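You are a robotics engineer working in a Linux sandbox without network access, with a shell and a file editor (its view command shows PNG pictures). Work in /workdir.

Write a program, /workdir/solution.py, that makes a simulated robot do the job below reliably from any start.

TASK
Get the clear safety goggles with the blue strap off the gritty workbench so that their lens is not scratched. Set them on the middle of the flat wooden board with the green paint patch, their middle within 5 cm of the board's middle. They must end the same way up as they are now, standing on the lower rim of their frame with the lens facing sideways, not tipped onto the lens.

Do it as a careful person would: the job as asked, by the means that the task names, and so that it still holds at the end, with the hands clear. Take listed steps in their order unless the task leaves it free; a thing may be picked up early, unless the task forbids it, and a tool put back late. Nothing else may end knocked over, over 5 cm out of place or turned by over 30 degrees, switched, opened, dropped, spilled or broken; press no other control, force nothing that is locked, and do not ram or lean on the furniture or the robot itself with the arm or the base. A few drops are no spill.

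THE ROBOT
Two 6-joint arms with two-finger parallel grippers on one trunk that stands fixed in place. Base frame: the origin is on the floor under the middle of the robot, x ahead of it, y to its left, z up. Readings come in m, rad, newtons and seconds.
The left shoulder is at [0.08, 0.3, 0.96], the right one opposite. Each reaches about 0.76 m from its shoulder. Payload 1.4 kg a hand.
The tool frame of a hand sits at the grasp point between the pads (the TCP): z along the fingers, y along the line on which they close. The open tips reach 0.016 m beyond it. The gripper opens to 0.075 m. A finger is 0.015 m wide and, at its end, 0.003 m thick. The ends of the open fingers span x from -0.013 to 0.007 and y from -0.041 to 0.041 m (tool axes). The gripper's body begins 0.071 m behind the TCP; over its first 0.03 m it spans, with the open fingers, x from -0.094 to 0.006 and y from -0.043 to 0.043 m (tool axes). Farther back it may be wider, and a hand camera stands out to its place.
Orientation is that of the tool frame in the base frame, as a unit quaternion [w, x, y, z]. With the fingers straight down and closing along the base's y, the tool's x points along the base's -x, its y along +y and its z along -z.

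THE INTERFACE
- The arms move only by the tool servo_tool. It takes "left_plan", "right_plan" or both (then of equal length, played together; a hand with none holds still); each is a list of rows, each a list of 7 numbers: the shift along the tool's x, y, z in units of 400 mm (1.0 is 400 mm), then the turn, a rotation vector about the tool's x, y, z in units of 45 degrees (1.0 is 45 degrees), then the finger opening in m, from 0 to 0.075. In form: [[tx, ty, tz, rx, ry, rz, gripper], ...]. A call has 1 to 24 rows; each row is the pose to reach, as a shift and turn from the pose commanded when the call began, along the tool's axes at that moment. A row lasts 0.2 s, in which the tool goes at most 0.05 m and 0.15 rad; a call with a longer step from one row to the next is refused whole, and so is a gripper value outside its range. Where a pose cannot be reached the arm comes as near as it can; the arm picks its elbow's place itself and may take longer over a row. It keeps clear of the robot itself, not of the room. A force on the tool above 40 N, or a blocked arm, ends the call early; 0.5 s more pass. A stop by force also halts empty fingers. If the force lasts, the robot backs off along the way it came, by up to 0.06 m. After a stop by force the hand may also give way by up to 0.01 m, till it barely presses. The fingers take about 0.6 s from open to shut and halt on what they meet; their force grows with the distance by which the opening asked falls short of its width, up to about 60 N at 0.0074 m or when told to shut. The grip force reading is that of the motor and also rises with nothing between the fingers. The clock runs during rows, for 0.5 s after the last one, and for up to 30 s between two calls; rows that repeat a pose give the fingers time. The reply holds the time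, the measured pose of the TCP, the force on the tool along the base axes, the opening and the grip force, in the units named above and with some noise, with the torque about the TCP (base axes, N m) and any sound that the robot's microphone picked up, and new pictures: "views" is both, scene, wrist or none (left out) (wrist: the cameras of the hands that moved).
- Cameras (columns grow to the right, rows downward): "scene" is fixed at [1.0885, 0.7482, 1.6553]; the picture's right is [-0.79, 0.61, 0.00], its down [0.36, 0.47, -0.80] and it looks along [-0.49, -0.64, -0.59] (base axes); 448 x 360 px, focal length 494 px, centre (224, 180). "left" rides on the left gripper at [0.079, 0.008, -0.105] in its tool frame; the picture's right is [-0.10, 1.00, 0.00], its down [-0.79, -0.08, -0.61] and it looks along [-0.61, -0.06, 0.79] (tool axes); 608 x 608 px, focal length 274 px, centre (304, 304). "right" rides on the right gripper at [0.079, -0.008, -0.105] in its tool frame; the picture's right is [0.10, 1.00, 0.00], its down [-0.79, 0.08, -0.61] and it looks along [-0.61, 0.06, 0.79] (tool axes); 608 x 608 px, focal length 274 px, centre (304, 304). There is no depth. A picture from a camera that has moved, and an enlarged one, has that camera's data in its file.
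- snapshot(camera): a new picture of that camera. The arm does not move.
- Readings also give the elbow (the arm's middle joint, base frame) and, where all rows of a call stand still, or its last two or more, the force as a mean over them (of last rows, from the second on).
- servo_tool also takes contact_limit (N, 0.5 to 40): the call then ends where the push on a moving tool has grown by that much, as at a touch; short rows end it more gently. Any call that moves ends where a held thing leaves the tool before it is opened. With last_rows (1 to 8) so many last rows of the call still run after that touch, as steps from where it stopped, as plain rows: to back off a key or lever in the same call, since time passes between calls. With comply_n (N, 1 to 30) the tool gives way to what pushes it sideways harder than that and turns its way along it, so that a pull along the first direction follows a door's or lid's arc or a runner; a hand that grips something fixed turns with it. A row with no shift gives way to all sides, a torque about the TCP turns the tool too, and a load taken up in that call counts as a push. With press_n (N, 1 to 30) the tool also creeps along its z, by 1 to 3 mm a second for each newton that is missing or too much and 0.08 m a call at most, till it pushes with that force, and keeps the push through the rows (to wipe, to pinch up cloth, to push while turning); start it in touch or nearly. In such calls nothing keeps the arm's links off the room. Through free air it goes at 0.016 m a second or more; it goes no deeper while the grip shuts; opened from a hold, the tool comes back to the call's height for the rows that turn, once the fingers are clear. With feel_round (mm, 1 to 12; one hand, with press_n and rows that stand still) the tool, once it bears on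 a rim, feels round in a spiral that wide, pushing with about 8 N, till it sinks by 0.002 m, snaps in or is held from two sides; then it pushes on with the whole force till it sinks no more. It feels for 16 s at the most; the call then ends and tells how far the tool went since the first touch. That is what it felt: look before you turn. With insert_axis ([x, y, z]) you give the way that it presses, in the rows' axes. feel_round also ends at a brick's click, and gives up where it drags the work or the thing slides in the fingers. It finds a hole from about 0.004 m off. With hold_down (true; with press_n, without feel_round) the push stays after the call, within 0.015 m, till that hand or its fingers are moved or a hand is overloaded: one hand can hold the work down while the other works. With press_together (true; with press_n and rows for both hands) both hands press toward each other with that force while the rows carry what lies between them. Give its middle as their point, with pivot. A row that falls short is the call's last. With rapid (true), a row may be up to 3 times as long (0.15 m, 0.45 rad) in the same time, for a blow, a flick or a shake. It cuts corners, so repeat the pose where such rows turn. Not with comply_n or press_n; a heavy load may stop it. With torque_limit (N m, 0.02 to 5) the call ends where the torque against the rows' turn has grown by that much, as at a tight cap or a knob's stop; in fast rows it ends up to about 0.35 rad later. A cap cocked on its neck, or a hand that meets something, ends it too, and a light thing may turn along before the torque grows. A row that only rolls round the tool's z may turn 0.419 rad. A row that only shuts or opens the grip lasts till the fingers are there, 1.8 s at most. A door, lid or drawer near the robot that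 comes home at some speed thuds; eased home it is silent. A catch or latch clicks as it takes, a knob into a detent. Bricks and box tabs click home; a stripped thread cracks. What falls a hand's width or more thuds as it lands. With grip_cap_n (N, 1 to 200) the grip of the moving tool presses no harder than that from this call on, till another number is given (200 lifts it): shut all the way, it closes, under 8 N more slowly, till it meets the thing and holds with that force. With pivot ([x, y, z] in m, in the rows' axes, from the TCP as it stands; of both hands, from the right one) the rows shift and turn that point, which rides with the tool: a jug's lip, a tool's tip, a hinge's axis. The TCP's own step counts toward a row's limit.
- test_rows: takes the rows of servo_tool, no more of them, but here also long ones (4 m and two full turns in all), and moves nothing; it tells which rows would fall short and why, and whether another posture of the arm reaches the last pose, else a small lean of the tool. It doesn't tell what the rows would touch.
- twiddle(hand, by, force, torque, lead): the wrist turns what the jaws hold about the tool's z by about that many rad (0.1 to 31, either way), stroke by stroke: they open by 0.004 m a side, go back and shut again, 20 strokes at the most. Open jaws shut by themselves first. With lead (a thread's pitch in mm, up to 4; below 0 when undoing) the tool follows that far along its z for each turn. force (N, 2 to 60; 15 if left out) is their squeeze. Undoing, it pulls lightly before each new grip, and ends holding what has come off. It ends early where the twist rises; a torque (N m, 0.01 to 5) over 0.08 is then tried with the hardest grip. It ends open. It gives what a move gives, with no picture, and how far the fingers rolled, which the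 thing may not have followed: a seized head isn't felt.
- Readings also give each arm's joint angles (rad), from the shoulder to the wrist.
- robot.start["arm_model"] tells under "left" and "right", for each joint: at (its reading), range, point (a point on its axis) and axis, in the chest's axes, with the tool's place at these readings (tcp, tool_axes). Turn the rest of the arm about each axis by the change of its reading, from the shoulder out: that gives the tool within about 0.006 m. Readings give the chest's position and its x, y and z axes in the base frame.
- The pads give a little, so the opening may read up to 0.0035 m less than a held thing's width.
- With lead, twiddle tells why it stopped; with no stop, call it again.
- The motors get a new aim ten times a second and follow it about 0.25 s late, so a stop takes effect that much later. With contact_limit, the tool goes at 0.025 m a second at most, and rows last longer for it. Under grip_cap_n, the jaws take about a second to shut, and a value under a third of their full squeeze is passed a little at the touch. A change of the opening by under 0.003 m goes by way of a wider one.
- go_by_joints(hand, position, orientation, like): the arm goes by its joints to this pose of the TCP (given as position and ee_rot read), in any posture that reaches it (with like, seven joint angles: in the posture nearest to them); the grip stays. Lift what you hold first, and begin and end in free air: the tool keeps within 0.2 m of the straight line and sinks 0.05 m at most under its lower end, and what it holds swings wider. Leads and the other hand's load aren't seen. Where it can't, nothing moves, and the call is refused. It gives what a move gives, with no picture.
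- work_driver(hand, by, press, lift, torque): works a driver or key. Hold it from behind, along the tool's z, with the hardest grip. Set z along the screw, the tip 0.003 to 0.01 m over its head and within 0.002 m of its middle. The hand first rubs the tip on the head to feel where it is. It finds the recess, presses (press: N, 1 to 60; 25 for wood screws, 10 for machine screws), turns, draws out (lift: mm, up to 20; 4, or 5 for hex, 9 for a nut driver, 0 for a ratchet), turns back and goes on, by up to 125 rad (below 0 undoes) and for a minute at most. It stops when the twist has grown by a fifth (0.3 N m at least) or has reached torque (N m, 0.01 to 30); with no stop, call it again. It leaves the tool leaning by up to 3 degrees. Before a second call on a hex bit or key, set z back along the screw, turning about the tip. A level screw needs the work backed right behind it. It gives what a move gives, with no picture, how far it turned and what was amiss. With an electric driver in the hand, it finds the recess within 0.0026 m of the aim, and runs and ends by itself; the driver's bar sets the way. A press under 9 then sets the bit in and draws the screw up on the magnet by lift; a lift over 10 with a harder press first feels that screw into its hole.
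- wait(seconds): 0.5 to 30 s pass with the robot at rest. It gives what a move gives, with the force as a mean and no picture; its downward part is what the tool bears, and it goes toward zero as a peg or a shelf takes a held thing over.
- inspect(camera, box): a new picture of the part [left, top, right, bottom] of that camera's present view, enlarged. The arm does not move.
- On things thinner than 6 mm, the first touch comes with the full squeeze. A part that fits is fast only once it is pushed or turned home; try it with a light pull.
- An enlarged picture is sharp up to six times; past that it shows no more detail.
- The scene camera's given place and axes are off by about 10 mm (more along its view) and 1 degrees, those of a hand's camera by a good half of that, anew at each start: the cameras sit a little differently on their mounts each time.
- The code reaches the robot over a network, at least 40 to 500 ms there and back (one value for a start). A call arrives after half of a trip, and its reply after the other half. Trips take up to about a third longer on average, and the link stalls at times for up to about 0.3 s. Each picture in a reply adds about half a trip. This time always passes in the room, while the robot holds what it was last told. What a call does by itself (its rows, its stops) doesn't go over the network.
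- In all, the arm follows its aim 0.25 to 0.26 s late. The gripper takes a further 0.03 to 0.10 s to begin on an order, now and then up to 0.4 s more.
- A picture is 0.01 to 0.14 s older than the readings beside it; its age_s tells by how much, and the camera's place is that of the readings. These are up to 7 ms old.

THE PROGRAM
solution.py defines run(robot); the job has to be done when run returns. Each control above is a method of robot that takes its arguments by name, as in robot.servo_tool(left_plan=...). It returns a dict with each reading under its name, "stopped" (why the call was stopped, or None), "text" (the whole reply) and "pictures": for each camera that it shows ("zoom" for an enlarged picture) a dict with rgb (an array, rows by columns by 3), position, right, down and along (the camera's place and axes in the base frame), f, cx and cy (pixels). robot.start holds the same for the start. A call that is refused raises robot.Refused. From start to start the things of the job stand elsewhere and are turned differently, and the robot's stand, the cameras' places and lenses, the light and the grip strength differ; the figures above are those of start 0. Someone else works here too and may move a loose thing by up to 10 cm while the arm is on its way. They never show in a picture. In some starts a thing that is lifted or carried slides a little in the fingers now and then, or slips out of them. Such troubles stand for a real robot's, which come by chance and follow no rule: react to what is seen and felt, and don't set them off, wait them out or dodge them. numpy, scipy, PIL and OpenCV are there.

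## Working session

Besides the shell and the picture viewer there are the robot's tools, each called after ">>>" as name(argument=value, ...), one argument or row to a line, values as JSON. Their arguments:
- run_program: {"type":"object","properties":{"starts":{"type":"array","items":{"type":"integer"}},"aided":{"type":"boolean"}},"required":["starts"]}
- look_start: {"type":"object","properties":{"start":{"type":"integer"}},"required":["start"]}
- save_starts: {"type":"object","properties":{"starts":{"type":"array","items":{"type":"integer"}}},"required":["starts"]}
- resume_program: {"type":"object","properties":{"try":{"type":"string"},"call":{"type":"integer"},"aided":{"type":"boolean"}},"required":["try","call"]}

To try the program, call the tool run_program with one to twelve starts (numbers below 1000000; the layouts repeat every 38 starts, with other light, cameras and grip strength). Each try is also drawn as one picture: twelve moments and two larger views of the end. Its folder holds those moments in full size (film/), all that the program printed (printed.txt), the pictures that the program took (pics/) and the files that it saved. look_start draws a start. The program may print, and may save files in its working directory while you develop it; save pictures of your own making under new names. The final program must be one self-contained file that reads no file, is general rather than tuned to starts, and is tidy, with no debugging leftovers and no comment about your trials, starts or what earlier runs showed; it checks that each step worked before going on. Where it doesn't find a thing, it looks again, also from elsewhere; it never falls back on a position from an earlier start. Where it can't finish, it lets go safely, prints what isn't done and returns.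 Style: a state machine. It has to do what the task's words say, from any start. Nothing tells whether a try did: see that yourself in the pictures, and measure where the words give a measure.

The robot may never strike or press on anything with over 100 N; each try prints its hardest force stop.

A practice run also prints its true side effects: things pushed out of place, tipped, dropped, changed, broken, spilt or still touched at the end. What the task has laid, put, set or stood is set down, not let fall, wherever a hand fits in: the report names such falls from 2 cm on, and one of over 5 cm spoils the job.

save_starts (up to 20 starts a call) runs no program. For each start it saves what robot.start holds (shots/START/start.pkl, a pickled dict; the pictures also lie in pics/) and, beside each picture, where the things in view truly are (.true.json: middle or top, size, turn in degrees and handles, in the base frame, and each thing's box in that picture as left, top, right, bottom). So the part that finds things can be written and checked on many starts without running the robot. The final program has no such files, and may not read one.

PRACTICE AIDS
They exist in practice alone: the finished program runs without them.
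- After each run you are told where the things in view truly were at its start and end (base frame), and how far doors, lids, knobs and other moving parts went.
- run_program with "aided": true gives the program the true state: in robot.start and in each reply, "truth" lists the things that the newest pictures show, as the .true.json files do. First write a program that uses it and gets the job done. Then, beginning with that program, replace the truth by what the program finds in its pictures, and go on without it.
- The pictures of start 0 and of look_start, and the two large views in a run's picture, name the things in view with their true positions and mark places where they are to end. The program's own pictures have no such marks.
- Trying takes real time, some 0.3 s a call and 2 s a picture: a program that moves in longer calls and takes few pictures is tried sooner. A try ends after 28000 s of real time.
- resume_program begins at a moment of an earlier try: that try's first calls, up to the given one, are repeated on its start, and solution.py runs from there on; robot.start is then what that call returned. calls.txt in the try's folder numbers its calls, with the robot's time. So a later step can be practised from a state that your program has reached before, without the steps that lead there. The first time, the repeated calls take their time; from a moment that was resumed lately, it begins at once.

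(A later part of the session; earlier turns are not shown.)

View /workdir/dev/ends_023_024.png

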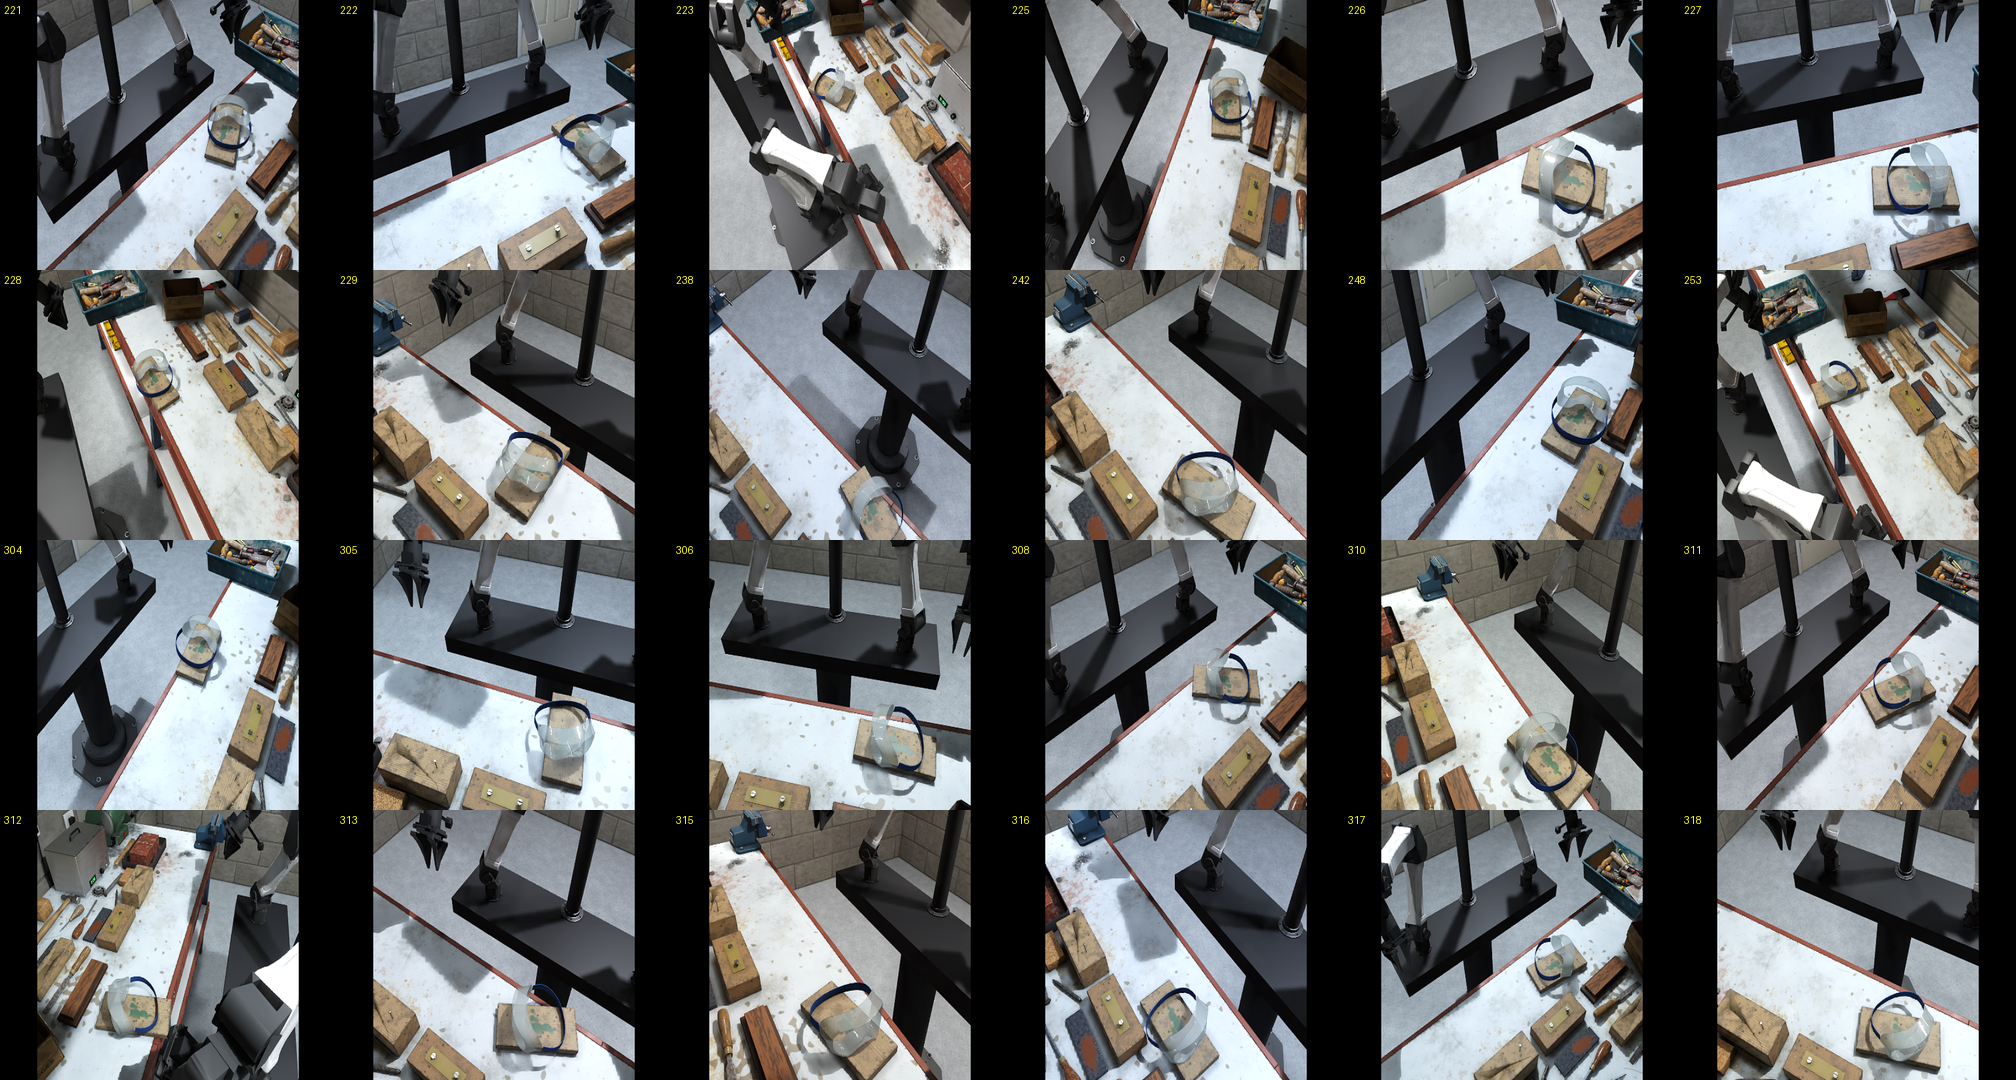

